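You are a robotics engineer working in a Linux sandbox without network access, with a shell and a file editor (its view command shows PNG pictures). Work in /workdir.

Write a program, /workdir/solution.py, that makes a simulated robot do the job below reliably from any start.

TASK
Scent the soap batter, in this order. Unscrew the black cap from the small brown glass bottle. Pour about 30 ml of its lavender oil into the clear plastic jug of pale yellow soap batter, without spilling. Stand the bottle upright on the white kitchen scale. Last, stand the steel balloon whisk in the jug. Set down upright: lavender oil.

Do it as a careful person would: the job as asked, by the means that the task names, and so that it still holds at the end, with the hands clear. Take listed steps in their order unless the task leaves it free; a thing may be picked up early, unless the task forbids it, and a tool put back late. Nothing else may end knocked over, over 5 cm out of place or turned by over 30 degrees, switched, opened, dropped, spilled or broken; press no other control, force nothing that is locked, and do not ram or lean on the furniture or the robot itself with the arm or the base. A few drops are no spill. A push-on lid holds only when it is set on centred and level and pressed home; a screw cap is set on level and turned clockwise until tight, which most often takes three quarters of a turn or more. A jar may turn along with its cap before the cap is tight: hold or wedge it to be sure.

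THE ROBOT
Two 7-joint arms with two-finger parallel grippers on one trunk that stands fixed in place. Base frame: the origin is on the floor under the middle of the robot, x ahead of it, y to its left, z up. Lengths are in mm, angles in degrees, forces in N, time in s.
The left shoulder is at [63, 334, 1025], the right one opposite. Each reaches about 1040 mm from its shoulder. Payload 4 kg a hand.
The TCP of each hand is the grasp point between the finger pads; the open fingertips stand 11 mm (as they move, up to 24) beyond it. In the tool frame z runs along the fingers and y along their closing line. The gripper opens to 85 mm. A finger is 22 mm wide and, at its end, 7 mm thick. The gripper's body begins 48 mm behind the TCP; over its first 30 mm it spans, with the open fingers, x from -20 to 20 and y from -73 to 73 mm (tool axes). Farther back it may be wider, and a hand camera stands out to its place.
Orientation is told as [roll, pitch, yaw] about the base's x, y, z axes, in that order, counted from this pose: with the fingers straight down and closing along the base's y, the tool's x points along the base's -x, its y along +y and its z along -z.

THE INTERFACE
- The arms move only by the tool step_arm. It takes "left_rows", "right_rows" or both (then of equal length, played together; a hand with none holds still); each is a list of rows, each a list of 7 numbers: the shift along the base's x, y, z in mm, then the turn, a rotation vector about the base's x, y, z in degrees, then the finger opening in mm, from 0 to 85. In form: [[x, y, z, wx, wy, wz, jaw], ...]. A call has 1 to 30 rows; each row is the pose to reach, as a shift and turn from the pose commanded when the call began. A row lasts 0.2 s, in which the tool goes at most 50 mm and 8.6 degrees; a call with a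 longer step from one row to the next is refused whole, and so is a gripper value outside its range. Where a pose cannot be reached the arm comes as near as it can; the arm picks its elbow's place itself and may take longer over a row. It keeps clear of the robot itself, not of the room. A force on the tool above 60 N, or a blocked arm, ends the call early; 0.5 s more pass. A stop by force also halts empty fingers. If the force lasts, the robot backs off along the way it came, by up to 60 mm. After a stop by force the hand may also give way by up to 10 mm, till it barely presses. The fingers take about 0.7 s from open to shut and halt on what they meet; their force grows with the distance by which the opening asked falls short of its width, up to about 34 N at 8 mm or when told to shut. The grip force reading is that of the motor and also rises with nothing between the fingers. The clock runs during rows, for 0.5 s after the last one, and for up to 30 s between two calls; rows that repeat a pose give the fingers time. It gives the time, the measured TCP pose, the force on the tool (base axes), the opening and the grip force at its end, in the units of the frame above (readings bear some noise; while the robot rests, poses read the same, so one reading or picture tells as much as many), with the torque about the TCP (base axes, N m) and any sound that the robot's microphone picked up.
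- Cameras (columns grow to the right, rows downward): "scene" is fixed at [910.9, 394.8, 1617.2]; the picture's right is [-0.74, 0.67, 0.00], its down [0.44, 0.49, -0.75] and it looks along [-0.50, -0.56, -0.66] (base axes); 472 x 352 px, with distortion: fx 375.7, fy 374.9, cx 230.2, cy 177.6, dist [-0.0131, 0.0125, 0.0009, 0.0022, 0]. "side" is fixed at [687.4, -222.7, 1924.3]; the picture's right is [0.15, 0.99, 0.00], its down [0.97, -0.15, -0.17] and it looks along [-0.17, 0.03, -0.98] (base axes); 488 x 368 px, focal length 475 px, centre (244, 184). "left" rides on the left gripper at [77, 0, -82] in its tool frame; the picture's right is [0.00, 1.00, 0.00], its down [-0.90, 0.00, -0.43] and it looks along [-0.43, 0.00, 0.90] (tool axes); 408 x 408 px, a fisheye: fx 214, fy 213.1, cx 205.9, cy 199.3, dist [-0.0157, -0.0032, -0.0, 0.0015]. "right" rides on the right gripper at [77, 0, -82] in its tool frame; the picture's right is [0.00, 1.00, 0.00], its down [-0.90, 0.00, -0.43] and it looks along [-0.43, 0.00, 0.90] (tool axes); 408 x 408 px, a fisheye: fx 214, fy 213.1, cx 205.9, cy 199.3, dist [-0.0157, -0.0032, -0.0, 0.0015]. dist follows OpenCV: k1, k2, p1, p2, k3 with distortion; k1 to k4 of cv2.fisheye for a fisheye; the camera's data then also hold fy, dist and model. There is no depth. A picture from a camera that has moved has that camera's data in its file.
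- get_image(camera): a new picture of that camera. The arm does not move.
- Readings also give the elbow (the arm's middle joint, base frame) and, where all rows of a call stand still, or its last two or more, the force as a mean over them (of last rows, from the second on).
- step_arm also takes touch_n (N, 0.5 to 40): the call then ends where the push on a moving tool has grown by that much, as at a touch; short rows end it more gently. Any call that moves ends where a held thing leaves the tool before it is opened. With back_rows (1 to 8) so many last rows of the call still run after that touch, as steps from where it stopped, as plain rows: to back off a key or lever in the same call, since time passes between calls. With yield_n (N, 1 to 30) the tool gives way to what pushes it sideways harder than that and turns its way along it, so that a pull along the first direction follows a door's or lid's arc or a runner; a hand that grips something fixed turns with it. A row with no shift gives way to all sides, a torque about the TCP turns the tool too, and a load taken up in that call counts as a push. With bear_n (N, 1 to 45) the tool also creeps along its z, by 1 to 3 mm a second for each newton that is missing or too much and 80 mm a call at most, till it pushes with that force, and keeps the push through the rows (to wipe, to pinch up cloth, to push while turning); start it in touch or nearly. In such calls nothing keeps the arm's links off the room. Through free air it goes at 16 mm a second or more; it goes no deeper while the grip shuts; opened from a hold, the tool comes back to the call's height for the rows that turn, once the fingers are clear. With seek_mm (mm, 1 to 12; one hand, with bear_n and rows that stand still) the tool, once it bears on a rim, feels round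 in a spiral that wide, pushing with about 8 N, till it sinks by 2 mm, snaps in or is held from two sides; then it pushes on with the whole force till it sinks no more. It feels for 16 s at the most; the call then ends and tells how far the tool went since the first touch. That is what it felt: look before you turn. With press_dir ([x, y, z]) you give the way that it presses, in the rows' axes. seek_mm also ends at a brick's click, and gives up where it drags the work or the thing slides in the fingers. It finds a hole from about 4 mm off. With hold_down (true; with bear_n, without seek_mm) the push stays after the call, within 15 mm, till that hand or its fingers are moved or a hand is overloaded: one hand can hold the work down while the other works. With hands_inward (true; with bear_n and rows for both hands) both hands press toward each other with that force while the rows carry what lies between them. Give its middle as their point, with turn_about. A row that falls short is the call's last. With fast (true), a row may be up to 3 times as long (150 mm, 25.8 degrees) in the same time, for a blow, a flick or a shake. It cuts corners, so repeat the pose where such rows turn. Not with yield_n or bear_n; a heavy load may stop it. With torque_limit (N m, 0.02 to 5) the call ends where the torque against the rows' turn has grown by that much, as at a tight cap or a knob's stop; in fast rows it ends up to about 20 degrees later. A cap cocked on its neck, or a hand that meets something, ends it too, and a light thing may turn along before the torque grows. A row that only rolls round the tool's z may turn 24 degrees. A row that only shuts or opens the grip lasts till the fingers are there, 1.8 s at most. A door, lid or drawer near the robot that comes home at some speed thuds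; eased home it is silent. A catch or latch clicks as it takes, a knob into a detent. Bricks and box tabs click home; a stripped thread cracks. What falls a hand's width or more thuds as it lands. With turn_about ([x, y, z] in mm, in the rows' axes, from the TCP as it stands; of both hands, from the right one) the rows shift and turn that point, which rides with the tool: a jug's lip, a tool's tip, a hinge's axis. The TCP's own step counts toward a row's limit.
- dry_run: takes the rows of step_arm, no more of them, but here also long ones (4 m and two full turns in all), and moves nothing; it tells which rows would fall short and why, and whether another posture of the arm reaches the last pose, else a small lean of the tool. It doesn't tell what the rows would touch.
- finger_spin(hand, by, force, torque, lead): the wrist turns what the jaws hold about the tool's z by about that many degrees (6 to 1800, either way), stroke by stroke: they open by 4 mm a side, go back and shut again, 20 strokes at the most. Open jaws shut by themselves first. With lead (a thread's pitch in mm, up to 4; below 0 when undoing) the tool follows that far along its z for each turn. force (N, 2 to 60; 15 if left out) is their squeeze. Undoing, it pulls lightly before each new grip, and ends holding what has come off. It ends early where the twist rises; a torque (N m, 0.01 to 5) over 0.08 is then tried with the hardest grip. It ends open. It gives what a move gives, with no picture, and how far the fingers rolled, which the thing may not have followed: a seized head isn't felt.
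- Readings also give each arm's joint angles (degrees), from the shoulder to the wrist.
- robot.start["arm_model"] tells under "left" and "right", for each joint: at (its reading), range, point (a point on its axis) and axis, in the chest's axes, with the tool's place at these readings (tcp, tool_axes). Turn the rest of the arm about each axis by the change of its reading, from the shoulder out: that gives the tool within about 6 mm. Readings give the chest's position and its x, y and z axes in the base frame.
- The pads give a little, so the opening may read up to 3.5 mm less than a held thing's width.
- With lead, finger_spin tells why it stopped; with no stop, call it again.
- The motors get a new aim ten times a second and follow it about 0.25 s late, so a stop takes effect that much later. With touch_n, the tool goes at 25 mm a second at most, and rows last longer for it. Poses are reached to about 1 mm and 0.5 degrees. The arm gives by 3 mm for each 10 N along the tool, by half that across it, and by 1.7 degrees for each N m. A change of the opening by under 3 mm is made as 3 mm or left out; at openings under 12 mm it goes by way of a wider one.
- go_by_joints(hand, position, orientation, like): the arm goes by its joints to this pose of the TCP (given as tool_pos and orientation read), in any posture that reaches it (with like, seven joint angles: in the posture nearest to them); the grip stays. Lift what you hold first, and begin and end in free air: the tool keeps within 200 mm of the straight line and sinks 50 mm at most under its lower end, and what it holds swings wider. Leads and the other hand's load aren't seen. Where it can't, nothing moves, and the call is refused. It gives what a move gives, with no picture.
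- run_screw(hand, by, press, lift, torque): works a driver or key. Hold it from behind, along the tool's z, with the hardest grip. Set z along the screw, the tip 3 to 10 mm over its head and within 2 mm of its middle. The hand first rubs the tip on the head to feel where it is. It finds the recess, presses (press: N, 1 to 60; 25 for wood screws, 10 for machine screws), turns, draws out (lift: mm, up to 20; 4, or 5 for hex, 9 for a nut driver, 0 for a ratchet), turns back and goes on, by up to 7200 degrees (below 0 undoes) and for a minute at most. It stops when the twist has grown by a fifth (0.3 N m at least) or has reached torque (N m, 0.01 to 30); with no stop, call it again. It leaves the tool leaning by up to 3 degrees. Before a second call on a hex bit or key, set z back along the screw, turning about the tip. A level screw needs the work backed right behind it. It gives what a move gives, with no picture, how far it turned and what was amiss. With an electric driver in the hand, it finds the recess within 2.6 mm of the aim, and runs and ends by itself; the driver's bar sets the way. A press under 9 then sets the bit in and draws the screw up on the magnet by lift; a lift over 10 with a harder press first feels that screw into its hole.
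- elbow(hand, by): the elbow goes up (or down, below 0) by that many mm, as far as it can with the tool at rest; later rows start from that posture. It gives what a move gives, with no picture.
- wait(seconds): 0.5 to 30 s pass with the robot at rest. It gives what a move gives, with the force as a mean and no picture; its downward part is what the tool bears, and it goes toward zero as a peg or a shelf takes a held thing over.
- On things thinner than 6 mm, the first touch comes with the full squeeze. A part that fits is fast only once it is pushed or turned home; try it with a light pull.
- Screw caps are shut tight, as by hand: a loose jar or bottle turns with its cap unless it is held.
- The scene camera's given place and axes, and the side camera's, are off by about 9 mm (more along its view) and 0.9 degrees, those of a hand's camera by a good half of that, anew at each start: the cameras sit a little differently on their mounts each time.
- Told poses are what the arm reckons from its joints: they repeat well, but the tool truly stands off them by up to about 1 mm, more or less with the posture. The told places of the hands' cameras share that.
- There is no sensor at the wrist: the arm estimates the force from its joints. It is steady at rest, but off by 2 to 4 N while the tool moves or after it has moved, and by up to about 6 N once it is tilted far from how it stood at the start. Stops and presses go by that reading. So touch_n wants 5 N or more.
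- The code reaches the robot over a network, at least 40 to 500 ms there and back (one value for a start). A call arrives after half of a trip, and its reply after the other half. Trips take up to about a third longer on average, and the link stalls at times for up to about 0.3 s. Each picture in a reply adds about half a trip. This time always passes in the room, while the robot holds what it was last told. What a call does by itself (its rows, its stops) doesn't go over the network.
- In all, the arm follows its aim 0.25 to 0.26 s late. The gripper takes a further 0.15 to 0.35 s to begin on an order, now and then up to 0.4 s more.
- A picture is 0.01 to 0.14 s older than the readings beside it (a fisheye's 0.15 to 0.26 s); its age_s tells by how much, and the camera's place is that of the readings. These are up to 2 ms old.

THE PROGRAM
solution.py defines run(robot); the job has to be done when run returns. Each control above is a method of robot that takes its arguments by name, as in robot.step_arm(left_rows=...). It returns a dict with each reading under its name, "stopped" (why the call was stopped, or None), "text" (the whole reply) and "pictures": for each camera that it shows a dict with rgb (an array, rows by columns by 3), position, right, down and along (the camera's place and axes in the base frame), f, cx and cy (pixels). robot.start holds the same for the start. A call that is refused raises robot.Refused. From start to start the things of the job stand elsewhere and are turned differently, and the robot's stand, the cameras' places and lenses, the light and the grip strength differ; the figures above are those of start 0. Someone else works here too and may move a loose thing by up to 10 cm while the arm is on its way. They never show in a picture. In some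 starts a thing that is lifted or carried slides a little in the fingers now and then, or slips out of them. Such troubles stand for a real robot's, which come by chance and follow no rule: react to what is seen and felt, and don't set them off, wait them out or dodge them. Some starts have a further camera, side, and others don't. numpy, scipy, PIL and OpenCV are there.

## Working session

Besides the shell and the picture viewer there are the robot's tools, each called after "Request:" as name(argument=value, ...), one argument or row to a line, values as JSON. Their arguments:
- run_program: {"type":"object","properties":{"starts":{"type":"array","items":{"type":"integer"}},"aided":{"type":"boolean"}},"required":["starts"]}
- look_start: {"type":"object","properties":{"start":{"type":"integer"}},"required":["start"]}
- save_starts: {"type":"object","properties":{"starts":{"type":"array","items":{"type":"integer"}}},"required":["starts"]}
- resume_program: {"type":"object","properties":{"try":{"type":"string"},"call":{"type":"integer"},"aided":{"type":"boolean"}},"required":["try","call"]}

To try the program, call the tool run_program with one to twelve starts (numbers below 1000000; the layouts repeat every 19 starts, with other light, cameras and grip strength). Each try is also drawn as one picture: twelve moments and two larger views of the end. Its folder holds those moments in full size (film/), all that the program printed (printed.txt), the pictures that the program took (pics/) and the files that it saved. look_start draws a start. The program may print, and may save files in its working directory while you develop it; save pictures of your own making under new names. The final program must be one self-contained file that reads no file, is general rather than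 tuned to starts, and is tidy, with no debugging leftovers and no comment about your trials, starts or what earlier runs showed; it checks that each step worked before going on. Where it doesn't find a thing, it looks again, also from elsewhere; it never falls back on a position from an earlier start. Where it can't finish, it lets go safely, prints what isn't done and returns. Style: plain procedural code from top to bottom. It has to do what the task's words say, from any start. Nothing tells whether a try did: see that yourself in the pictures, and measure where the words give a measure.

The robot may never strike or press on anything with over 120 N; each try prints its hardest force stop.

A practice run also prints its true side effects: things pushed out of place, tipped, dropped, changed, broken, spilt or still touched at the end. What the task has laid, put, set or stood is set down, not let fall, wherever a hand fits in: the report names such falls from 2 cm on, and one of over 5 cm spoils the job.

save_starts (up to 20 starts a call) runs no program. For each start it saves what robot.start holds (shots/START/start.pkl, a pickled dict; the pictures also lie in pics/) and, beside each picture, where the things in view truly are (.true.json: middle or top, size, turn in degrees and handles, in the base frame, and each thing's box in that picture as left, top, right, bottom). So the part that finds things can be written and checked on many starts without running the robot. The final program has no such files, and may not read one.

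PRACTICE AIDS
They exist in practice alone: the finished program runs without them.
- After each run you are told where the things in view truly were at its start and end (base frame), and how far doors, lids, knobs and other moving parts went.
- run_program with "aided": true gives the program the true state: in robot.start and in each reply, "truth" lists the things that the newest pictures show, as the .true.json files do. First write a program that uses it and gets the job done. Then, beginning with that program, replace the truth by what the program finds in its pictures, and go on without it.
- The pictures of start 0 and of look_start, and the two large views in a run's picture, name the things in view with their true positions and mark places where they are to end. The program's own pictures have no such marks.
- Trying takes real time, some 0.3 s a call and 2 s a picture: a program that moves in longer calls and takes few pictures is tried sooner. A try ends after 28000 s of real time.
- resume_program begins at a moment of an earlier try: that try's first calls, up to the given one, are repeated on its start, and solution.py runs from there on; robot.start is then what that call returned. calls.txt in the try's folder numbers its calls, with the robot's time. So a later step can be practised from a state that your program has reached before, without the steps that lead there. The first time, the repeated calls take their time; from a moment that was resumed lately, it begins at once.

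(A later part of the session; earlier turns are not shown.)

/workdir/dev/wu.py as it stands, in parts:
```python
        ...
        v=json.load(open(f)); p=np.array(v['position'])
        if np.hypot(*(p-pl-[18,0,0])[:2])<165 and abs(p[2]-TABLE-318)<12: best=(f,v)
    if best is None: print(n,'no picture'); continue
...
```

Request:
run_program(
  starts=[120,121,122,123,124,125,126,127,128,129,130,131],
)

```text
start 120: the program ran to its end; ended at 343 s after 214 calls; force stops 0; side effects: none; picture: runs/023_start120/film.png
truly, at the start (base frame, mm): lavender oil bottle middle [521.0, -143.0, 842.0], turned 81.0 degrees; plastic funnel jug middle [457.0, -327.0, 860.0], turned -71.0 degrees; kitchen scale pan top [498.0, 180.0, 818.0], turned -90.0 degrees; large balloon whisk middle [775.0, -210.0, 817.0], turned 96.0 degrees; lavender oil bottle cap middle [521.0, -143.0, 880.0], turned 81.0 degrees; kitchen scale tare button middle [394.0, 125.0, 819.0], slid to -0.0 (shut 0.0, open 2.0); kitchen scale middle [480.0, 180.0, 809.0], turned -90.0 degrees; steel measuring tablespoon middle [642.0, 139.0, 804.0], turned -82.0 degrees
truly, at the end (base frame, mm): lavender oil bottle middle [499.0, 181.0, 860.0], turned 81.0 degrees; plastic funnel jug middle [457.0, -327.0, 860.0], turned -71.0 degrees; kitchen scale pan top [498.0, 180.0, 818.0], turned -90.0 degrees; large balloon whisk middle [467.0, -353.0, 891.0], turned 109.0 degrees; kitchen scale tare button middle [394.0, 125.0, 819.0], slid to -0.0 (shut 0.0, open 2.0); kitchen scale middle [480.0, 180.0, 809.0], turned -90.0 degrees; lavender oil bottle cap middle [654.0, -234.0, 808.0], turned 51.0 degrees; steel measuring tablespoon middle [642.0, 139.0, 804.0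], turned -82.0 degrees; alcohol spray bottle trigger middle [810.0, 231.0, 980.0], turned to -0.0 degrees (shut 0.0, open 20.0); alcohol spray bottle middle [810.0, 200.0, 912.0], turned -90.0 degrees
truly, parts that move: kitchen scale tare button slides from 0 (shut) to 2 (open) mm: -0 at the start, -0 to -0 on the way, -0 at the end; alcohol spray bottle trigger turns from 0 (shut) to 20 (open) degrees: -0 at the start, -0 to -0 on the way, -0 at the end; turbo button slides from 0 (shut) to 2 (open) mm: -0 at the start, -0 to -0 on the way, -0 at the end; blend button slides from 0 (shut) to 2 (open) mm: -0 at the start, -0 to -0 on the way, -0 at the end; mixing disc turns from 0 (shut) to 360 (open) degrees: 0 at the start, 0 to 0 on the way, -0 at the end
Done, with about 30 ml of oil poured.

start 121: the program ran to its end; ended at 395 s after 235 calls; force stops 0; side effects: none; picture: runs/023_start121/film.png
truly, at the start (base frame, mm): lavender oil bottle middle [570.0, 3.0, 842.0], turned 37.0 degrees; plastic funnel jug middle [395.0, -403.0, 860.0], turned -79.0 degrees; kitchen scale pan top [498.0, 130.0, 818.0], turned -90.0 degrees; large balloon whisk middle [851.0, -382.0, 817.0], turned -97.0 degrees; lavender oil bottle cap middle [570.0, 3.0, 880.0], turned 37.0 degrees; kitchen scale tare button middle [394.0, 75.0, 819.0], slid to -0.0 (shut 0.0, open 2.0); kitchen scale middle [480.0, 130.0, 809.0], turned -90.0 degrees; steel measuring tablespoon middle [642.0, 89.0, 804.0], turned -82.0 degrees; alcohol spray bottle trigger middle [810.0, 180.0, 980.0], turned to -0.0 degrees (shut 0.0, open 20.0)
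truly, at the end (base frame, mm): lavender oil bottle middle [498.0, 147.0, 860.0], turned 13.0 degrees; plastic funnel jug middle [395.0, -403.0, 860.0], turned -79.0 degrees; kitchen scale pan top [498.0, 130.0, 818.0], turned -90.0 degrees; large balloon whisk middle [401.0, -431.0, 893.0], turned 105.0 degrees; kitchen scale tare button middle [394.0, 75.0, 819.0], slid to -0.0 (shut 0.0, open 2.0); kitchen scale middle [480.0, 130.0, 809.0], turned -90.0 degrees; steel measuring tablespoon middle [642.0, 89.0, 804.0], turned -82.0 degrees; lavender oil bottle cap middle [661.0, -74.0, 808.0], turned 7.0 degrees
truly, parts that move: kitchen scale tare button slides from 0 (shut) to 2 (open) mm: -0 at the start, -0 to -0 on the way, -0 at the end; alcohol spray bottle trigger turns from 0 (shut) to 20 (open) degrees: -0 at the start, -0 to -0 on the way, -0 at the end; turbo button slides from 0 (shut) to 2 (open) mm: -0 at the start, -0 to -0 on the way, -0 at the end; blend button slides from 0 (shut) to 2 (open) mm: -0 at the start, -0 to -0 on the way, -0 at the end; mixing disc turns from 0 (shut) to 360 (open) degrees: -0 at the start, -0 to -0 on the way, -0 at the end
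Done, with about 30 ml of oil poured.

start 122: the program ran to its end; ended at 453 s after 230 calls; force stops 0; side effects: none; picture: runs/023_start122/film.png
truly, at the start (base frame, mm): lavender oil bottle middle [348.0, 35.0, 842.0], turned -4.0 degrees; plastic funnel jug middle [457.0, -378.0, 860.0], turned -16.0 degrees; kitchen scale pan top [498.0, 180.0, 818.0], turned -90.0 degrees; large balloon whisk middle [727.0, -246.0, 817.0], turned -166.0 degrees; lavender oil bottle cap middle [348.0, 35.0, 880.0], turned -4.0 degrees; kitchen scale tare button middle [394.0, 125.0, 819.0], slid to -0.0 (shut 0.0, open 2.0); kitchen scale middle [480.0, 180.0, 809.0], turned -90.0 degrees; steel measuring tablespoon middle [642.0, 139.0, 804.0], turned -82.0 degrees
truly, at the end (base frame, mm): lavender oil bottle middle [498.0, 182.0, 860.0], turned 26.0 degrees; plastic funnel jug middle [457.0, -378.0, 860.0], turned -16.0 degrees; kitchen scale pan top [498.0, 180.0, 818.0], turned -90.0 degrees; large balloon whisk middle [479.0, -396.0, 893.0], turned 134.0 degrees; lavender oil bottle cap middle [453.0, -147.0, 807.0], turned -34.0 degrees; steel measuring tablespoon middle [642.0, 139.0, 804.0], turned -82.0 degrees; kitchen scale tare button middle [394.0, 125.0, 819.0], slid to -0.0 (shut 0.0, open 2.0); kraft paper sheet middle [836.0, -345.0, 800.0], its own corners [[611.0, 34.0, 800.0], [601.0, -716.0, 800.0], [1061.0, -723.0, 800.0], [1071.0, 27.0, 800.0]], 100% lying open; kitchen scale middle [480.0, 180.0, 809.0], turned -90.0 degrees
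truly, parts that move: kitchen scale tare button slides from 0 (shut) to 2 (open) mm: -0 at the start, -0 to -0 on the way, -0 at the end; alcohol spray bottle trigger turns from 0 (shut) to 20 (open) degrees: -0 at the start, -0 to -0 on the way, -0 at the end; turbo button slides from 0 (shut) to 2 (open) mm: -0 at the start, -0 to -0 on the way, -0 at the end; mixing disc turns from 0 (shut) to 360 (open) degrees: -0 at the start, -0 to -0 on the way, -0 at the end; blend button slides from 0 (shut) to 2 (open) mm: -0 at the start, -0 to -0 on the way, -0 at the end
Done, with about 30 ml of oil poured.

start 123: the program ran to its end; ended at 463 s after 234 calls; force stops 0; side effects: none; picture: runs/023_start123/film.png
truly, at the start (base frame, mm): lavender oil bottle middle [623.0, -58.0, 842.0], turned 111.0 degrees; plastic funnel jug middle [452.0, -29.0, 860.0], turned -124.0 degrees; kitchen scale pan top [548.0, 180.0, 818.0], turned -90.0 degrees; large balloon whisk middle [820.0, -192.0, 817.0], turned 90.0 degrees; kitchen scale tare button middle [444.0, 125.0, 819.0], slid to -0.0 (shut 0.0, open 2.0); kitchen scale middle [530.0, 180.0, 809.0], turned -90.0 degrees; lavender oil bottle cap middle [623.0, -58.0, 880.0], turned 111.0 degrees; steel measuring tablespoon middle [692.0, 139.0, 804.0], turned -82.0 degrees
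truly, at the end (base frame, mm): lavender oil bottle middle [548.0, 184.0, 860.0], turned 121.0 degrees; plastic funnel jug middle [452.0, -29.0, 860.0], turned -124.0 degrees; kitchen scale pan top [548.0, 180.0, 818.0], turned -90.0 degrees; large balloon whisk middle [436.0, -13.0, 893.0], turned -49.0 degrees; kitchen scale tare button middle [444.0, 125.0, 819.0], slid to -0.0 (shut 0.0, open 2.0); kitchen scale middle [530.0, 180.0, 809.0], turned -90.0 degrees; lavender oil bottle cap middle [582.0, -171.0, 807.0], turned 81.0 degrees; steel measuring tablespoon middle [692.0, 139.0, 804.0], turned -82.0 degrees; alcohol spray bottle trigger middle [860.0, 230.0, 980.0], turned to -0.0 degrees (shut 0.0, open 20.0)
truly, parts that move: kitchen scale tare button slides from 0 (shut) to 2 (open) mm: -0 at the start, -0 to -0 on the way, -0 at the end; alcohol spray bottle trigger turns from 0 (shut) to 20 (open) degrees: -0 at the start, -0 to -0 on the way, -0 at the end; turbo button slides from 0 (shut) to 2 (open) mm: -0 at the start, -0 to -0 on the way, -0 at the end; blend button slides from 0 (shut) to 2 (open) mm: -0 at the start, -0 to -0 on the way, -0 at the end; mixing disc turns from 0 (shut) to 360 (open) degrees: 0 at the start, 0 to 0 on the way, 0 at the end
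Done, with about 30 ml of oil poured.

start 124: the program ran to its end; ended at 384 s after 230 calls; force stops 0; side effects: none; picture: runs/023_start124/film.png
truly, at the start (base frame, mm): lavender oil bottle middle [422.0, -68.0, 842.0], turned -73.0 degrees; plastic funnel jug middle [416.0, -200.0, 860.0], turned 24.0 degrees; kitchen scale pan top [498.0, 180.0, 818.0], turned -90.0 degrees; large balloon whisk middle [783.0, -103.0, 817.0], turned -85.0 degrees; kitchen scale tare button middle [394.0, 125.0, 819.0], slid to -0.0 (shut 0.0, open 2.0); kitchen scale middle [480.0, 180.0, 809.0], turned -90.0 degrees; lavender oil bottle cap middle [422.0, -68.0, 880.0], turned -73.0 degrees; steel measuring tablespoon middle [642.0, 139.0, 804.0], turned -82.0 degrees
truly, at the end (base frame, mm): lavender oil bottle middle [496.0, 187.0, 860.0], turned -54.0 degrees; plastic funnel jug middle [416.0, -200.0, 860.0], turned 24.0 degrees; kitchen scale pan top [498.0, 180.0, 818.0], turned -90.0 degrees; large balloon whisk middle [417.0, -175.0, 893.0], turned -81.0 degrees; kitchen scale tare button middle [394.0, 125.0, 819.0], slid to -0.0 (shut 0.0, open 2.0); kitchen scale middle [480.0, 180.0, 809.0], turned -90.0 degrees; lavender oil bottle cap middle [543.0, -240.0, 807.0], turned -100.0 degrees; steel measuring tablespoon middle [642.0, 139.0, 804.0], turned -82.0 degrees; alcohol spray bottle trigger middle [810.0, 230.0, 980.0], turned to -0.0 degrees (shut 0.0, open 20.0); alcohol spray bottle middle [810.0, 200.0, 912.0], turned -90.0 degrees
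truly, parts that move: kitchen scale tare button slides from 0 (shut) to 2 (open) mm: -0 at the start, -0 to -0 on the way, -0 at the end; alcohol spray bottle trigger turns from 0 (shut) to 20 (open) degrees: -0 at the start, -0 to -0 on the way, -0 at the end; turbo button slides from 0 (shut) to 2 (open) mm: -0 at the start, -0 to -0 on the way, -0 at the end; blend button slides from 0 (shut) to 2 (open) mm: -0 at the start, -0 to -0 on the way, -0 at the end; mixing disc turns from 0 (shut) to 360 (open) degrees: 0 at the start, 0 to 0 on the way, 0 at the end
Done, with about 30 ml of oil poured.

start 125: the program ran to its end; ended at 370 s after 218 calls; force stops 0; side effects: none; picture: runs/023_start125/film.png
truly, at the start (base frame, mm): lavender oil bottle middle [549.0, -87.0, 842.0], turned -42.0 degrees; plastic funnel jug middle [429.0, -420.0, 860.0], turned -172.0 degrees; kitchen scale pan top [498.0, 130.0, 818.0], turned -90.0 degrees; large balloon whisk middle [712.0, -174.0, 817.0], turned 82.0 degrees; kitchen scale tare button middle [394.0, 75.0, 819.0], slid to -0.0 (shut 0.0, open 2.0); lavender oil bottle cap middle [549.0, -87.0, 880.0], turned -42.0 degrees; kitchen scale middle [480.0, 130.0, 809.0], turned -90.0 degrees; steel measuring tablespoon middle [642.0, 89.0, 804.0], turned -82.0 degrees
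truly, at the end (base frame, mm): lavender oil bottle middle [498.0, 135.0, 860.0], turned -47.0 degrees; plastic funnel jug middle [429.0, -420.0, 860.0], turned -172.0 degrees; kitchen scale pan top [498.0, 130.0, 818.0], turned -90.0 degrees; large balloon whisk middle [420.0, -444.0, 893.0], turned 80.0 degrees; lavender oil bottle cap middle [456.0, -219.0, 807.0], turned -74.0 degrees; kitchen scale tare button middle [394.0, 75.0, 819.0], slid to -0.0 (shut 0.0, open 2.0); kitchen scale middle [480.0, 130.0, 809.0], turned -90.0 degrees; steel measuring tablespoon middle [642.0, 89.0, 804.0], turned -82.0 degrees
truly, parts that move: kitchen scale tare button slides from 0 (shut) to 2 (open) mm: -0 at the start, -0 to -0 on the way, -0 at the end; alcohol spray bottle trigger turns from 0 (shut) to 20 (open) degrees: -0 at the start, -0 to -0 on the way, -0 at the end; turbo button slides from 0 (shut) to 2 (open) mm: -0 at the start, -0 to -0 on the way, -0 at the end; blend button slides from 0 (shut) to 2 (open) mm: -0 at the start, -0 to -0 on the way, -0 at the end; mixing disc turns from 0 (shut) to 360 (open) degrees: 0 at the start, 0 to 0 on the way, 0 at the end
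Done, with about 30 ml of oil poured.

start 126: the program ran to its end; ended at 394 s after 218 calls; force stops 0; side effects: none; picture: runs/023_start126/film.png
truly, at the start (base frame, mm): lavender oil bottle middle [521.0, -202.0, 842.0], turned -18.0 degrees; plastic funnel jug middle [491.0, -399.0, 860.0], turned 45.0 degrees; kitchen scale pan top [498.0, 180.0, 818.0], turned -90.0 degrees; large balloon whisk middle [774.0, -142.0, 817.0], turned -21.0 degrees; lavender oil bottle cap middle [521.0, -202.0, 880.0], turned -18.0 degrees; kitchen scale tare button middle [394.0, 125.0, 819.0], slid to -0.0 (shut 0.0, open 2.0)
truly, at the end (base frame, mm): lavender oil bottle middle [498.0, 182.0, 860.0], turned -18.0 degrees; plastic funnel jug middle [491.0, -399.0, 860.0], turned 45.0 degrees; kitchen scale pan top [498.0, 180.0, 818.0], turned -90.0 degrees; large balloon whisk middle [502.0, -373.0, 893.0], turned -109.0 degrees; lavender oil bottle cap middle [652.0, -293.0, 808.0], turned -45.0 degrees; kitchen scale tare button middle [394.0, 125.0, 819.0], slid to -0.0 (shut 0.0, open 2.0); steel measuring tablespoon middle [642.0, 139.0, 804.0], turned -82.0 degrees; kitchen scale middle [480.0, 180.0, 809.0], turned -90.0 degrees
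truly, parts that move: kitchen scale tare button slides from 0 (shut) to 2 (open) mm: -0 at the start, -0 to -0 on the way, -0 at the end; alcohol spray bottle trigger turns from 0 (shut) to 20 (open) degrees: -0 at the start, -0 to -0 on the way, -0 at the end; turbo button slides from 0 (shut) to 2 (open) mm: -0 at the start, -0 to -0 on the way, -0 at the end; blend button slides from 0 (shut) to 2 (open) mm: -0 at the start, -0 to -0 on the way, -0 at the end; mixing disc turns from 0 (shut) to 360 (open) degrees: 0 at the start, 0 to 0 on the way, 0 at the end
Done, with about 30 ml of oil poured.

start 127: the program ran to its end; ended at 374 s after 232 calls; force stops 0; side effects: none; picture: runs/023_start127/film.png
truly, at the start (base frame, mm): lavender oil bottle middle [462.0, -13.0, 842.0], turned 34.0 degrees; plastic funnel jug middle [469.0, -189.0, 860.0], turned -102.0 degrees; kitchen scale pan top [548.0, 230.0, 818.0], turned -90.0 degrees; large balloon whisk middle [809.0, -104.0, 817.0], turned -168.0 degrees; lavender oil bottle cap middle [462.0, -13.0, 880.0], turned 34.0 degrees; kitchen scale tare button middle [444.0, 175.0, 819.0], slid to -0.0 (shut 0.0, open 2.0); kitchen scale middle [530.0, 230.0, 809.0], turned -90.0 degrees; steel measuring tablespoon middle [692.0, 189.0, 804.0], turned -82.0 degrees
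truly, at the end (base frame, mm): lavender oil bottle middle [548.0, 234.0, 860.0], turned 46.0 degrees; plastic funnel jug middle [469.0, -189.0, 860.0], turned -102.0 degrees; kitchen scale pan top [548.0, 230.0, 818.0], turned -90.0 degrees; large balloon whisk middle [474.0, -217.0, 892.0], turned 102.0 degrees; lavender oil bottle cap middle [599.0, -96.0, 807.0], turned 19.0 degrees; kitchen scale tare button middle [444.0, 175.0, 819.0], slid to -0.0 (shut 0.0, open 2.0); kitchen scale middle [530.0, 230.0, 809.0], turned -90.0 degrees; steel measuring tablespoon middle [692.0, 189.0, 804.0], turned -82.0 degrees; alcohol spray bottle trigger middle [860.0, 280.0, 980.0], turned to -0.0 degrees (shut 0.0, open 20.0)
truly, parts that move: kitchen scale tare button slides from 0 (shut) to 2 (open) mm: -0 at the start, -0 to -0 on the way, -0 at the end; alcohol spray bottle trigger turns from 0 (shut) to 20 (open) degrees: -0 at the start, -0 to -0 on the way, -0 at the end; turbo button slides from 0 (shut) to 2 (open) mm: -0 at the start, -0 to -0 on the way, -0 at the end; blend button slides from 0 (shut) to 2 (open) mm: -0 at the start, -0 to -0 on the way, -0 at the end; mixing disc turns from 0 (shut) to 360 (open) degrees: -0 at the start, -0 to -0 on the way, -0 at the end
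Done, with about 30 ml of oil poured.

start 128: the program ran to its end; ended at 400 s after 214 calls; force stops 0; side effects: none; picture: runs/023_start128/film.png
truly, at the start (base frame, mm): lavender oil bottle middle [482.0, -57.0, 842.0], turned 20.0 degrees; plastic funnel jug middle [396.0, -223.0, 860.0], turned 68.0 degrees; kitchen scale pan top [448.0, 180.0, 818.0], turned -90.0 degrees; large balloon whisk middle [723.0, -166.0, 817.0], turned 90.0 degrees; lavender oil bottle cap middle [482.0, -57.0, 880.0], turned 20.0 degrees; kitchen scale tare button middle [344.0, 125.0, 819.0], slid to -0.0 (shut 0.0, open 2.0); kitchen scale middle [430.0, 180.0, 809.0], turned -90.0 degrees; steel measuring tablespoon middle [592.0, 139.0, 804.0], turned -82.0 degrees
truly, at the end (base frame, mm): lavender oil bottle middle [449.0, 192.0, 860.0], turned 13.0 degrees; plastic funnel jug middle [396.0, -223.0, 860.0], turned 68.0 degrees; kitchen scale pan top [448.0, 180.0, 818.0], turned -90.0 degrees; large balloon whisk middle [417.0, -232.0, 893.0], turned 148.0 degrees; kitchen scale middle [430.0, 180.0, 809.0], turned -90.0 degrees; kitchen scale tare button middle [344.0, 125.0, 819.0], slid to -0.0 (shut 0.0, open 2.0); lavender oil bottle cap middle [596.0, -169.0, 808.0], turned -12.0 degrees; steel measuring tablespoon middle [592.0, 139.0, 804.0], turned -82.0 degrees; alcohol spray bottle trigger middle [760.0, 231.0, 980.0], turned to -0.0 degrees (shut 0.0, open 20.0); alcohol spray bottle middle [760.0, 200.0, 912.0], turned -90.0 degrees
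truly, parts that move: kitchen scale tare button slides from 0 (shut) to 2 (open) mm: -0 at the start, -0 to -0 on the way, -0 at the end; alcohol spray bottle trigger turns from 0 (shut) to 20 (open) degrees: -0 at the start, -0 to -0 on the way, -0 at the end; turbo button slides from 0 (shut) to 2 (open) mm: -0 at the start, -0 to -0 on the way, -0 at the end; blend button slides from 0 (shut) to 2 (open) mm: -0 at the start, -0 to -0 on the way, -0 at the end; mixing disc turns from 0 (shut) to 360 (open) degrees: 0 at the start, 0 to 0 on the way, 0 at the end
Done, with about 30 ml of oil poured.

start 129: the program ran to its end; ended at 356 s after 218 calls; force stops 0; side effects: none; picture: runs/023_start129/film.png
truly, at the start (base frame, mm): lavender oil bottle middle [412.0, -132.0, 842.0], turned 113.0 degrees; plastic funnel jug middle [476.0, -271.0, 860.0], turned 90.0 degrees; kitchen scale pan top [498.0, 130.0, 818.0], turned -90.0 degrees; large balloon whisk middle [704.0, -218.0, 817.0], turned -105.0 degrees; kitchen scale tare button middle [394.0, 75.0, 819.0], slid to -0.0 (shut 0.0, open 2.0); lavender oil bottle cap middle [412.0, -132.0, 880.0], turned 113.0 degrees; kitchen scale middle [480.0, 130.0, 809.0], turned -90.0 degrees; steel measuring tablespoon middle [642.0, 89.0, 804.0], turned -82.0 degrees
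truly, at the end (base frame, mm): lavender oil bottle middle [500.0, 134.0, 860.0], turned 133.0 degrees; plastic funnel jug middle [476.0, -271.0, 860.0], turned 90.0 degrees; kitchen scale pan top [498.0, 130.0, 818.0], turned -90.0 degrees; large balloon whisk middle [476.0, -244.0, 891.0], turned -91.0 degrees; kitchen scale tare button middle [394.0, 75.0, 819.0], slid to -0.0 (shut 0.0, open 2.0); lavender oil bottle cap middle [566.0, -90.0, 807.0], turned 130.0 degrees; kitchen scale middle [480.0, 130.0, 809.0], turned -90.0 degrees; steel measuring tablespoon middle [642.0, 89.0, 804.0], turned -82.0 degrees; alcohol spray bottle trigger middle [810.0, 180.0, 980.0], turned to -0.0 degrees (shut 0.0, open 20.0); alcohol spray bottle middle [810.0, 150.0, 912.0], turned -90.0 degrees
truly, parts that move: kitchen scale tare button slides from 0 (shut) to 2 (open) mm: -0 at the start, -0 to -0 on the way, -0 at the end; alcohol spray bottle trigger turns from 0 (shut) to 20 (open) degrees: -0 at the start, -0 to -0 on the way, -0 at the end; turbo button slides from 0 (shut) to 2 (open) mm: -0 at the start, -0 to -0 on the way, -0 at the end; blend button slides from 0 (shut) to 2 (open) mm: -0 at the start, -0 to -0 on the way, -0 at the end
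Done, with about 30 ml of oil poured.

start 130: the program ran to its end; ended at 487 s after 230 calls; force stops 0; side effects: none; picture: runs/023_start130/film.png
truly, at the start (base frame, mm): lavender oil bottle middle [481.0, -7.0, 842.0], turned -63.0 degrees; plastic funnel jug middle [470.0, -364.0, 860.0], turned -11.0 degrees; kitchen scale pan top [548.0, 180.0, 818.0], turned -90.0 degrees; large balloon whisk middle [864.0, -223.0, 817.0], turned -58.0 degrees; lavender oil bottle cap middle [481.0, -7.0, 880.0], turned -63.0 degrees; kitchen scale tare button middle [444.0, 125.0, 819.0], slid to -0.0 (shut 0.0, open 2.0); kitchen scale middle [530.0, 180.0, 809.0], turned -90.0 degrees
truly, at the end (base frame, mm): lavender oil bottle middle [547.0, 184.0, 860.0], turned -54.0 degrees; plastic funnel jug middle [470.0, -364.0, 860.0], turned -11.0 degrees; kitchen scale pan top [548.0, 180.0, 818.0], turned -90.0 degrees; large balloon whisk middle [483.0, -344.0, 892.0], turned -117.0 degrees; lavender oil bottle cap middle [593.0, -121.0, 807.0], turned -92.0 degrees; kitchen scale tare button middle [444.0, 125.0, 819.0], slid to -0.0 (shut 0.0, open 2.0); kitchen scale middle [530.0, 180.0, 809.0], turned -90.0 degrees; steel measuring tablespoon middle [692.0, 139.0, 804.0], turned -82.0 degrees
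truly, parts that move: kitchen scale tare button slides from 0 (shut) to 2 (open) mm: -0 at the start, -0 to -0 on the way, -0 at the end; alcohol spray bottle trigger turns from 0 (shut) to 20 (open) degrees: -0 at the start, -0 to -0 on the way, -0 at the end; turbo button slides from 0 (shut) to 2 (open) mm: -0 at the start, -0 to -0 on the way, -0 at the end; blend button slides from 0 (shut) to 2 (open) mm: -0 at the start, -0 to -0 on the way, -0 at the end; mixing disc turns from 0 (shut) to 360 (open) degrees: 0 at the start, 0 to 0 on the way, 0 at the end
Done, with about 30 ml of oil poured.

start 131: the program ran to its end; ended at 422 s after 236 calls; force stops 0; side effects: none; picture: runs/023_start131/film.png
truly, at the start (base frame, mm): lavender oil bottle middle [524.0, -97.0, 842.0], turned 132.0 degrees; plastic funnel jug middle [459.0, -334.0, 860.0], turned -20.0 degrees; kitchen scale pan top [498.0, 130.0, 818.0], turned -90.0 degrees; large balloon whisk middle [679.0, -112.0, 817.0], turned -19.0 degrees; kitchen scale tare button middle [394.0, 75.0, 819.0], slid to -0.0 (shut 0.0, open 2.0); lavender oil bottle cap middle [524.0, -97.0, 880.0], turned 132.0 degrees; kitchen scale middle [480.0, 130.0, 809.0], turned -90.0 degrees; steel measuring tablespoon middle [642.0, 89.0, 804.0], turned -82.0 degrees
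truly, at the end (base frame, mm): lavender oil bottle middle [497.0, 138.0, 860.0], turned 49.0 degrees; plastic funnel jug middle [459.0, -334.0, 860.0], turned -20.0 degrees; kitchen scale pan top [498.0, 130.0, 818.0], turned -90.0 degrees; large balloon whisk middle [467.0, -313.0, 893.0], turned -98.0 degrees; kitchen scale tare button middle [394.0, 75.0, 819.0], slid to -0.0 (shut 0.0, open 2.0); kitchen scale middle [480.0, 130.0, 809.0], turned -90.0 degrees; steel measuring tablespoon middle [642.0, 89.0, 804.0], turned -82.0 degrees; lavender oil bottle cap middle [673.0, -245.0, 808.0], turned 103.0 degrees; alcohol spray bottle trigger middle [810.0, 180.0, 980.0], turned to -0.0 degrees (shut 0.0, open 20.0)
truly, parts that move: kitchen scale tare button slides from 0 (shut) to 2 (open) mm: -0 at the start, -0 to -0 on the way, -0 at the end; alcohol spray bottle trigger turns from 0 (shut) to 20 (open) degrees: -0 at the start, -0 to -0 on the way, -0 at the end; turbo button slides from 0 (shut) to 2 (open) mm: -0 at the start, -0 to -0 on the way, -0 at the end; blend button slides from 0 (shut) to 2 (open) mm: -0 at the start, -0 to -0 on the way, -0 at the end; mixing disc turns from 0 (shut) to 360 (open) degrees: -0 at the start, -0 to -0 on the way, -0 at the end
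Done, with about 30 ml of oil poured.
```

```bash
cd /workdir/dev && sed -i 's/abs(p\[2\]-TABLE-318)<12/abs(p[2]-TABLE-318)<22/' wu.py && python wu.py '023_*' && python -c "
from PIL import Image
a=Image.open('a.png'); a.resize((int(a.width*.85),int(a.height*.85))).save('a.png')"
```

```text
(no output)
```

View /workdir/dev/b.png

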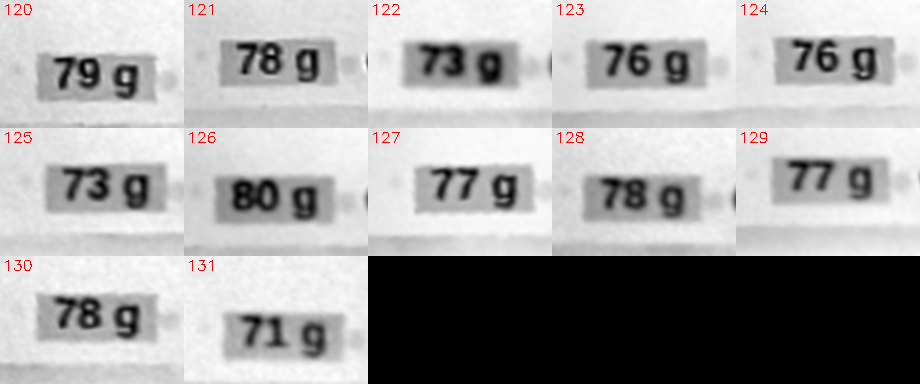

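View /workdir/dev/a.png

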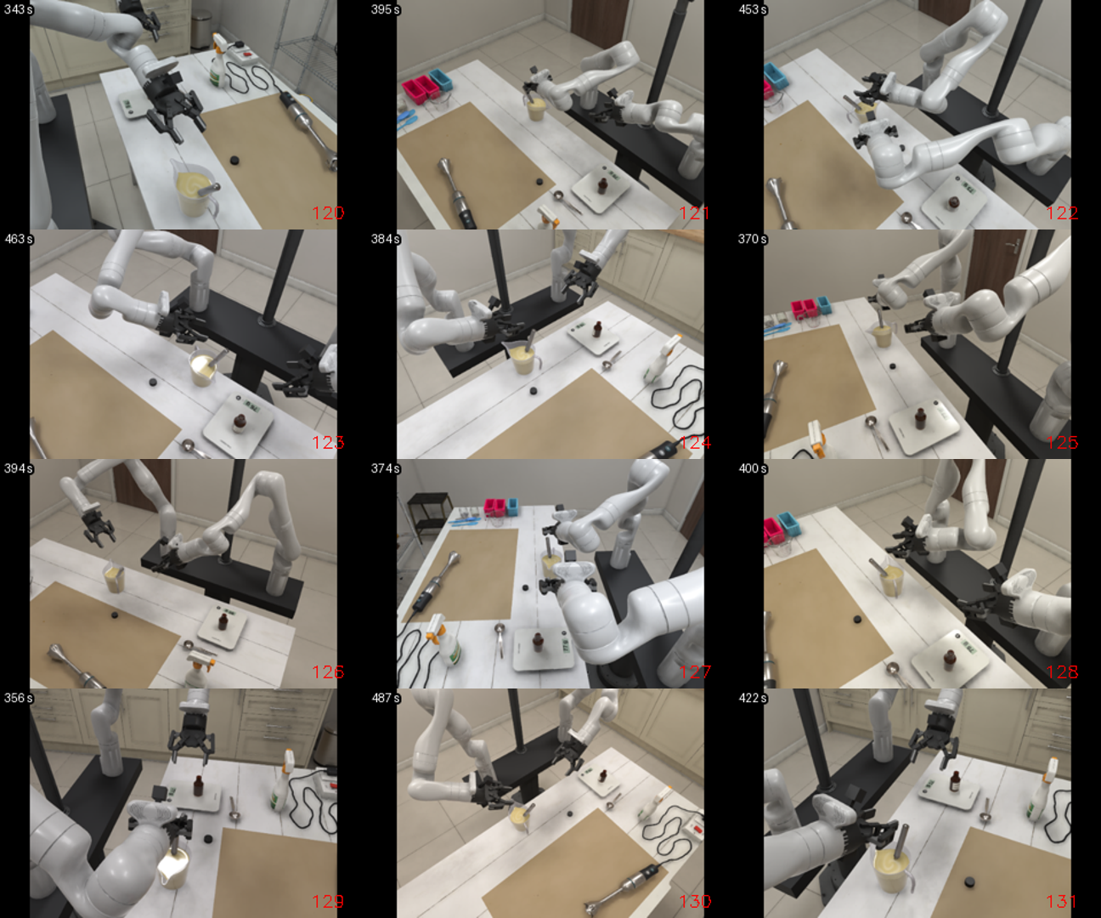

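Request:
run_program(
  starts=[132,133,134,135,136,137,138,139],
)

```text
start 132: the program ran to its end; ended at 440 s after 238 calls; force stops 0; side effects: none; picture: runs/024_start132/film.png
truly, at the start (base frame, mm): lavender oil bottle middle [425.0, -115.0, 842.0], turned -7.0 degrees; plastic funnel jug middle [482.0, -336.0, 860.0], turned -158.0 degrees; kitchen scale pan top [548.0, 180.0, 818.0], turned -90.0 degrees; large balloon whisk middle [777.0, -250.0, 817.0], turned -148.0 degrees; lavender oil bottle cap middle [425.0, -115.0, 880.0], turned -7.0 degrees; kitchen scale tare button middle [444.0, 125.0, 819.0], slid to -0.0 (shut 0.0, open 2.0); kitchen scale middle [530.0, 180.0, 809.0], turned -90.0 degrees
truly, at the end (base frame, mm): lavender oil bottle middle [548.0, 182.0, 860.0], turned 14.0 degrees; plastic funnel jug middle [482.0, -336.0, 860.0], turned -158.0 degrees; kitchen scale pan top [548.0, 180.0, 818.0], turned -90.0 degrees; large balloon whisk middle [474.0, -315.0, 893.0], turned -76.0 degrees; lavender oil bottle cap middle [617.0, -204.0, 807.0], turned -37.0 degrees; kitchen scale tare button middle [444.0, 125.0, 819.0], slid to -0.0 (shut 0.0, open 2.0); kitchen scale middle [530.0, 180.0, 809.0], turned -90.0 degrees; steel measuring tablespoon middle [692.0, 139.0, 804.0], turned -82.0 degrees
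truly, parts that move: kitchen scale tare button slides from 0 (shut) to 2 (open) mm: -0 at the start, -0 to -0 on the way, -0 at the end; alcohol spray bottle trigger turns from 0 (shut) to 20 (open) degrees: -0 at the start, -0 to -0 on the way, -0 at the end; turbo button slides from 0 (shut) to 2 (open) mm: -0 at the start, -0 to -0 on the way, -0 at the end; mixing disc turns from 0 (shut) to 360 (open) degrees: 0 at the start, 0 to 0 on the way, 0 at the end; blend button slides from 0 (shut) to 2 (open) mm: -0 at the start, -0 to -0 on the way, -0 at the end
Done, with about 30 ml of oil poured.

start 133: the program ran to its end; ended at 364 s after 233 calls; force stops 0; side effects: none; picture: runs/024_start133/film.png
truly, at the start (base frame, mm): lavender oil bottle middle [614.0, -8.0, 842.0], turned -10.0 degrees; plastic funnel jug middle [536.0, -471.0, 860.0], turned 142.0 degrees; kitchen scale pan top [548.0, 130.0, 818.0], turned -90.0 degrees; large balloon whisk middle [719.0, -181.0, 817.0], turned -144.0 degrees; kitchen scale tare button middle [444.0, 75.0, 819.0], slid to -0.0 (shut 0.0, open 2.0); lavender oil bottle cap middle [614.0, -8.0, 880.0], turned -10.0 degrees; kitchen scale middle [530.0, 130.0, 809.0], turned -90.0 degrees
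truly, at the end (base frame, mm): lavender oil bottle middle [546.0, 143.0, 860.0], turned -28.0 degrees; plastic funnel jug middle [536.0, -471.0, 860.0], turned 142.0 degrees; kitchen scale pan top [548.0, 130.0, 818.0], turned -90.0 degrees; large balloon whisk middle [541.0, -447.0, 893.0], turned -113.0 degrees; lavender oil bottle cap middle [510.0, -131.0, 807.0], turned -41.0 degrees; kitchen scale tare button middle [444.0, 75.0, 819.0], slid to -0.0 (shut 0.0, open 2.0); steel measuring tablespoon middle [692.0, 89.0, 804.0], turned -82.0 degrees; kitchen scale middle [530.0, 130.0, 809.0], turned -90.0 degrees
truly, parts that move: kitchen scale tare button slides from 0 (shut) to 2 (open) mm: -0 at the start, -0 to -0 on the way, -0 at the end; alcohol spray bottle trigger turns from 0 (shut) to 20 (open) degrees: -0 at the start, -0 to -0 on the way, -0 at the end; turbo button slides from 0 (shut) to 2 (open) mm: -0 at the start, -0 to -0 on the way, -0 at the end; mixing disc turns from 0 (shut) to 360 (open) degrees: -0 at the start, -0 to -0 on the way, -0 at the end; blend button slides from 0 (shut) to 2 (open) mm: -0 at the start, -0 to -0 on the way, -0 at the end
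Trouble in 'stand the whisk in the jug': stopped in row 8 (right hand): the held thing left the tool; the commanded pose is now the measured one
Done, with about 30 ml of oil poured.

start 134: the program ran to its end; ended at 363 s after 215 calls; force stops 0; side effects: none; picture: runs/024_start134/film.png
truly, at the start (base frame, mm): lavender oil bottle middle [538.0, -33.0, 842.0], turned -43.0 degrees; plastic funnel jug middle [436.0, -287.0, 860.0], turned -151.0 degrees; kitchen scale pan top [498.0, 130.0, 818.0], turned -90.0 degrees; large balloon whisk middle [749.0, -337.0, 817.0], turned -81.0 degrees; kitchen scale tare button middle [394.0, 75.0, 819.0], slid to -0.0 (shut 0.0, open 2.0); lavender oil bottle cap middle [538.0, -33.0, 880.0], turned -43.0 degrees; kitchen scale middle [480.0, 130.0, 809.0], turned -90.0 degrees; steel measuring tablespoon middle [642.0, 89.0, 804.0], turned -82.0 degrees
truly, at the end (base frame, mm): lavender oil bottle middle [499.0, 134.0, 860.0], turned -44.0 degrees; plastic funnel jug middle [436.0, -287.0, 860.0], turned -151.0 degrees; kitchen scale pan top [498.0, 130.0, 818.0], turned -90.0 degrees; large balloon whisk middle [427.0, -266.0, 893.0], turned -76.0 degrees; kitchen scale tare button middle [394.0, 75.0, 819.0], slid to -0.0 (shut 0.0, open 2.0); kitchen scale middle [480.0, 130.0, 809.0], turned -90.0 degrees; steel measuring tablespoon middle [642.0, 89.0, 804.0], turned -82.0 degrees; lavender oil bottle cap middle [668.0, -126.0, 808.0], turned -73.0 degrees; alcohol spray bottle trigger middle [810.0, 180.0, 980.0], turned to -0.0 degrees (shut 0.0, open 20.0)
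truly, parts that move: kitchen scale tare button slides from 0 (shut) to 2 (open) mm: -0 at the start, -0 to -0 on the way, -0 at the end; alcohol spray bottle trigger turns from 0 (shut) to 20 (open) degrees: -0 at the start, -0 to -0 on the way, -0 at the end; mixing disc turns from 0 (shut) to 360 (open) degrees: 0 at the start, 0 to 0 on the way, 0 at the end; turbo button slides from 0 (shut) to 2 (open) mm: -0 at the start, -0 to -0 on the way, -0 at the end; blend button slides from 0 (shut) to 2 (open) mm: -0 at the start, -0 to -0 on the way, -0 at the end
Done, with about 30 ml of oil poured.

start 135: the program ran to its end; ended at 463 s after 272 calls; force stops 0; side effects: none; picture: runs/024_start135/film.png
truly, at the start (base frame, mm): lavender oil bottle middle [452.0, 5.0, 842.0], turned -85.0 degrees; plastic funnel jug middle [461.0, -172.0, 860.0], turned 140.0 degrees; kitchen scale pan top [548.0, 180.0, 818.0], turned -90.0 degrees; large balloon whisk middle [748.0, -123.0, 817.0], turned -175.0 degrees; lavender oil bottle cap middle [452.0, 5.0, 880.0], turned -85.0 degrees; kitchen scale tare button middle [444.0, 125.0, 819.0], slid to -0.0 (shut 0.0, open 2.0); kitchen scale middle [530.0, 180.0, 809.0], turned -90.0 degrees
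truly, at the end (base frame, mm): lavender oil bottle middle [545.0, 189.0, 860.0], turned -70.0 degrees; plastic funnel jug middle [461.0, -172.0, 860.0], turned 140.0 degrees; kitchen scale pan top [548.0, 180.0, 818.0], turned -90.0 degrees; large balloon whisk middle [449.0, -147.0, 893.0], turned -70.0 degrees; kitchen scale tare button middle [444.0, 125.0, 819.0], slid to -0.0 (shut 0.0, open 2.0); kitchen scale middle [530.0, 180.0, 809.0], turned -90.0 degrees; lavender oil bottle cap middle [606.0, -36.0, 807.0], turned -71.0 degrees; steel measuring tablespoon middle [692.0, 139.0, 804.0], turned -82.0 degrees; alcohol spray bottle trigger middle [860.0, 230.0, 980.0], turned to -0.0 degrees (shut 0.0, open 20.0)
truly, parts that move: kitchen scale tare button slides from 0 (shut) to 2 (open) mm: -0 at the start, -0 to -0 on the way, -0 at the end; alcohol spray bottle trigger turns from 0 (shut) to 20 (open) degrees: -0 at the start, -0 to -0 on the way, -0 at the end; turbo button slides from 0 (shut) to 2 (open) mm: -0 at the start, -0 to -0 on the way, -0 at the end; blend button slides from 0 (shut) to 2 (open) mm: -0 at the start, -0 to -0 on the way, -0 at the end; mixing disc turns from 0 (shut) to 360 (open) degrees: 0.1 at the start, 0.1 to 0.1 on the way, 0.1 at the end
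Trouble in 'pour the oil': stopped in row 9 (left hand): the held thing left the tool; the commanded pose is now the measured one
Trouble in 'stand the whisk in the jug': the arm fell short of its aim
Done, with about 30 ml of oil poured.

start 136: the program ran to its end; ended at 493 s after 249 calls; force stops 0; side effects: none; picture: runs/024_start136/film.png
truly, at the start (base frame, mm): lavender oil bottle middle [515.0, -17.0, 842.0], turned 62.0 degrees; plastic funnel jug middle [353.0, -72.0, 860.0], turned -93.0 degrees; kitchen scale pan top [448.0, 130.0, 818.0], turned -90.0 degrees; large balloon whisk middle [609.0, -236.0, 817.0], turned 54.0 degrees; kitchen scale tare button middle [344.0, 75.0, 819.0], slid to -0.0 (shut 0.0, open 2.0); lavender oil bottle cap middle [515.0, -17.0, 880.0], turned 62.0 degrees; kitchen scale middle [430.0, 130.0, 809.0], turned -90.0 degrees; steel measuring tablespoon middle [592.0, 89.0, 804.0], turned -82.0 degrees
truly, at the end (base frame, mm): lavender oil bottle middle [450.0, 137.0, 860.0], turned 62.0 degrees; plastic funnel jug middle [353.0, -72.0, 860.0], turned -93.0 degrees; kitchen scale pan top [448.0, 130.0, 818.0], turned -90.0 degrees; large balloon whisk middle [370.0, -92.0, 893.0], turned 138.0 degrees; kitchen scale tare button middle [344.0, 75.0, 819.0], slid to -0.0 (shut 0.0, open 2.0); kitchen scale middle [430.0, 130.0, 809.0], turned -90.0 degrees; steel measuring tablespoon middle [592.0, 89.0, 804.0], turned -82.0 degrees; lavender oil bottle cap middle [631.0, -59.0, 808.0], turned 66.0 degrees; alcohol spray bottle trigger middle [760.0, 180.0, 980.0], turned to -0.0 degrees (shut 0.0, open 20.0); alcohol spray bottle middle [760.0, 150.0, 912.0], turned -90.0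 degrees
truly, parts that move: kitchen scale tare button slides from 0 (shut) to 2 (open) mm: -0 at the start, -0 to -0 on the way, -0 at the end; alcohol spray bottle trigger turns from 0 (shut) to 20 (open) degrees: -0 at the start, -0 to -0 on the way, -0 at the end; turbo button slides from 0 (shut) to 2 (open) mm: -0 at the start, -0 to -0 on the way, -0 at the end; blend button slides from 0 (shut) to 2 (open) mm: -0 at the start, -0 to -0 on the way, -0 at the end; mixing disc turns from 0 (shut) to 360 (open) degrees: 0 at the start, 0 to 0 on the way, 0 at the end
Trouble in 'unscrew the cap': stopped in row 17 (right hand): the held thing left the tool; the commanded pose is now the measured one
Done, with about 30 ml of oil poured.

start 137: the program ran to its end; ended at 397 s after 236 calls; force stops 0; side effects: none; picture: runs/024_start137/film.png
truly, at the start (base frame, mm): lavender oil bottle middle [526.0, -91.0, 842.0], turned 52.0 degrees; plastic funnel jug middle [405.0, -253.0, 860.0], turned -169.0 degrees; kitchen scale pan top [498.0, 180.0, 818.0], turned -90.0 degrees; large balloon whisk middle [801.0, -124.0, 817.0], turned 99.0 degrees; lavender oil bottle cap middle [526.0, -91.0, 880.0], turned 52.0 degrees; kitchen scale tare button middle [394.0, 125.0, 819.0], slid to -0.0 (shut 0.0, open 2.0); kitchen scale middle [480.0, 180.0, 809.0], turned -90.0 degrees
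truly, at the end (base frame, mm): lavender oil bottle middle [496.0, 185.0, 860.0], turned 51.0 degrees; plastic funnel jug middle [405.0, -253.0, 860.0], turned -169.0 degrees; kitchen scale pan top [498.0, 180.0, 818.0], turned -90.0 degrees; large balloon whisk middle [409.0, -275.0, 893.0], turned 111.0 degrees; kitchen scale tare button middle [394.0, 125.0, 819.0], slid to -0.0 (shut 0.0, open 2.0); kitchen scale middle [480.0, 180.0, 809.0], turned -90.0 degrees; steel measuring tablespoon middle [642.0, 139.0, 804.0], turned -82.0 degrees; lavender oil bottle cap middle [655.0, -182.0, 808.0], turned 22.0 degrees
truly, parts that move: kitchen scale tare button slides from 0 (shut) to 2 (open) mm: -0 at the start, -0 to -0 on the way, -0 at the end; alcohol spray bottle trigger turns from 0 (shut) to 20 (open) degrees: -0 at the start, -0 to -0 on the way, -0 at the end; turbo button slides from 0 (shut) to 2 (open) mm: -0 at the start, -0 to -0 on the way, -0 at the end; blend button slides from 0 (shut) to 2 (open) mm: -0 at the start, -0 to -0 on the way, -0 at the end; mixing disc turns from 0 (shut) to 360 (open) degrees: 0 at the start, 0 to 0 on the way, -0 at the end
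Done, with about 30 ml of oil poured.

start 138: the program ran to its end; ended at 414 s after 225 calls; force stops 0; side effects: none; picture: runs/024_start138/film.png
truly, at the start (base frame, mm): lavender oil bottle middle [339.0, 11.0, 842.0], turned 3.0 degrees; plastic funnel jug middle [431.0, -323.0, 860.0], turned 62.0 degrees; kitchen scale pan top [448.0, 180.0, 818.0], turned -90.0 degrees; large balloon whisk middle [731.0, -142.0, 817.0], turned 137.0 degrees; lavender oil bottle cap middle [339.0, 11.0, 880.0], turned 3.0 degrees; kitchen scale middle [430.0, 180.0, 809.0], turned -90.0 degrees; kitchen scale tare button middle [344.0, 125.0, 819.0], slid to -0.0 (shut 0.0, open 2.0); steel measuring tablespoon middle [592.0, 139.0, 804.0], turned -82.0 degrees; alcohol spray bottle trigger middle [760.0, 231.0, 980.0], turned to -0.0 degrees (shut 0.0, open 20.0); alcohol spray bottle middle [760.0, 200.0, 912.0], turned -90.0 degrees
truly, at the end (base frame, mm): lavender oil bottle middle [446.0, 185.0, 860.0], turned 26.0 degrees; plastic funnel jug middle [431.0, -323.0, 860.0], turned 62.0 degrees; kitchen scale pan top [448.0, 180.0, 818.0], turned -90.0 degrees; large balloon whisk middle [433.0, -295.0, 892.0], turned -92.0 degrees; lavender oil bottle cap middle [489.0, -138.0, 807.0], turned -61.0 degrees; steel measuring tablespoon middle [592.0, 139.0, 804.0], turned -82.0 degrees; kitchen scale middle [430.0, 180.0, 809.0], turned -90.0 degrees; alcohol spray bottle trigger middle [760.0, 231.0, 980.0], turned to -0.0 degrees (shut 0.0, open 20.0)
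truly, parts that move: kitchen scale tare button slides from 0 (shut) to 2 (open) mm: -0 at the start, -0 to -0 on the way, -0 at the end; alcohol spray bottle trigger turns from 0 (shut) to 20 (open) degrees: -0 at the start, -0 to -0 on the way, -0 at the end; turbo button slides from 0 (shut) to 2 (open) mm: -0 at the start, -0 to -0 on the way, -0 at the end; blend button slides from 0 (shut) to 2 (open) mm: -0 at the start, -0 to -0 on the way, -0 at the end; mixing disc turns from 0 (shut) to 360 (open) degrees: 0 at the start, 0 to 0 on the way, 0 at the end
Done, with about 30 ml of oil poured.

start 139: the program ran to its end; ended at 388 s after 219 calls; force stops 0; side effects: none; picture: runs/024_start139/film.png
truly, at the start (base frame, mm): lavender oil bottle middle [521.0, -143.0, 842.0], turned 81.0 degrees; plastic funnel jug middle [457.0, -327.0, 860.0], turned -71.0 degrees; kitchen scale pan top [498.0, 180.0, 818.0], turned -90.0 degrees; large balloon whisk middle [775.0, -210.0, 817.0], turned 96.0 degrees; kitchen scale tare button middle [394.0, 125.0, 819.0], slid to -0.0 (shut 0.0, open 2.0); lavender oil bottle cap middle [521.0, -143.0, 880.0], turned 81.0 degrees; kitchen scale middle [480.0, 180.0, 809.0], turned -90.0 degrees; steel measuring tablespoon middle [642.0, 139.0, 804.0], turned -82.0 degrees
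truly, at the end (base frame, mm): lavender oil bottle middle [499.0, 182.0, 860.0], turned 81.0 degrees; plastic funnel jug middle [457.0, -327.0, 860.0], turned -71.0 degrees; kitchen scale pan top [498.0, 180.0, 818.0], turned -90.0 degrees; large balloon whisk middle [467.0, -353.0, 892.0], turned 112.0 degrees; kitchen scale tare button middle [394.0, 125.0, 819.0], slid to -0.0 (shut 0.0, open 2.0); kitchen scale middle [480.0, 180.0, 809.0], turned -90.0 degrees; lavender oil bottle cap middle [654.0, -234.0, 808.0], turned 52.0 degrees; steel measuring tablespoon middle [642.0, 139.0, 804.0], turned -82.0 degrees; alcohol spray bottle trigger middle [810.0, 230.0, 980.0], turned to -0.0 degrees (shut 0.0, open 20.0)
truly, parts that move: kitchen scale tare button slides from 0 (shut) to 2 (open) mm: -0 at the start, -0 to -0 on the way, -0 at the end; alcohol spray bottle trigger turns from 0 (shut) to 20 (open) degrees: -0 at the start, -0 to -0 on the way, -0 at the end; turbo button slides from 0 (shut) to 2 (open) mm: -0 at the start, -0 to -0 on the way, -0 at the end; blend button slides from 0 (shut) to 2 (open) mm: -0 at the start, -0 to -0 on the way, -0 at the end; mixing disc turns from 0 (shut) to 360 (open) degrees: -0 at the start, -0 to -0 on the way, -0 at the end
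Done, with about 30 ml of oil poured.
```

```bash
cd /workdir/dev && python wu.py '024_*' && python - <<'EOF'
from PIL import Image
import glob,json
a=Image.open('a.png'); a=a.resize((int(a.width*.85),int(a.height*.85)))
fs=sorted(glob.glob('/workdir/runs/024_start136/pics/*.png'),key=lambda f:int(f.split('/')[-1].split('_')[0]))
fs=[f for f in fs if 75<int(f.split('/')[-1].split('_')[0])<135][:4]; print([f.split('/')[-1] for f in fs])
o=Image.new('RGB',(a.width,a.height+275)); o.paste(a,(0,0))
for i,f in enumerate(fs): o.paste(Image.open(f).resize((275,275)),(275*i,a.height))
o.save('a.png')
EOF
```

```text
['102_right.png', '123_left.png', '129_left.png', '131_left.png']
```

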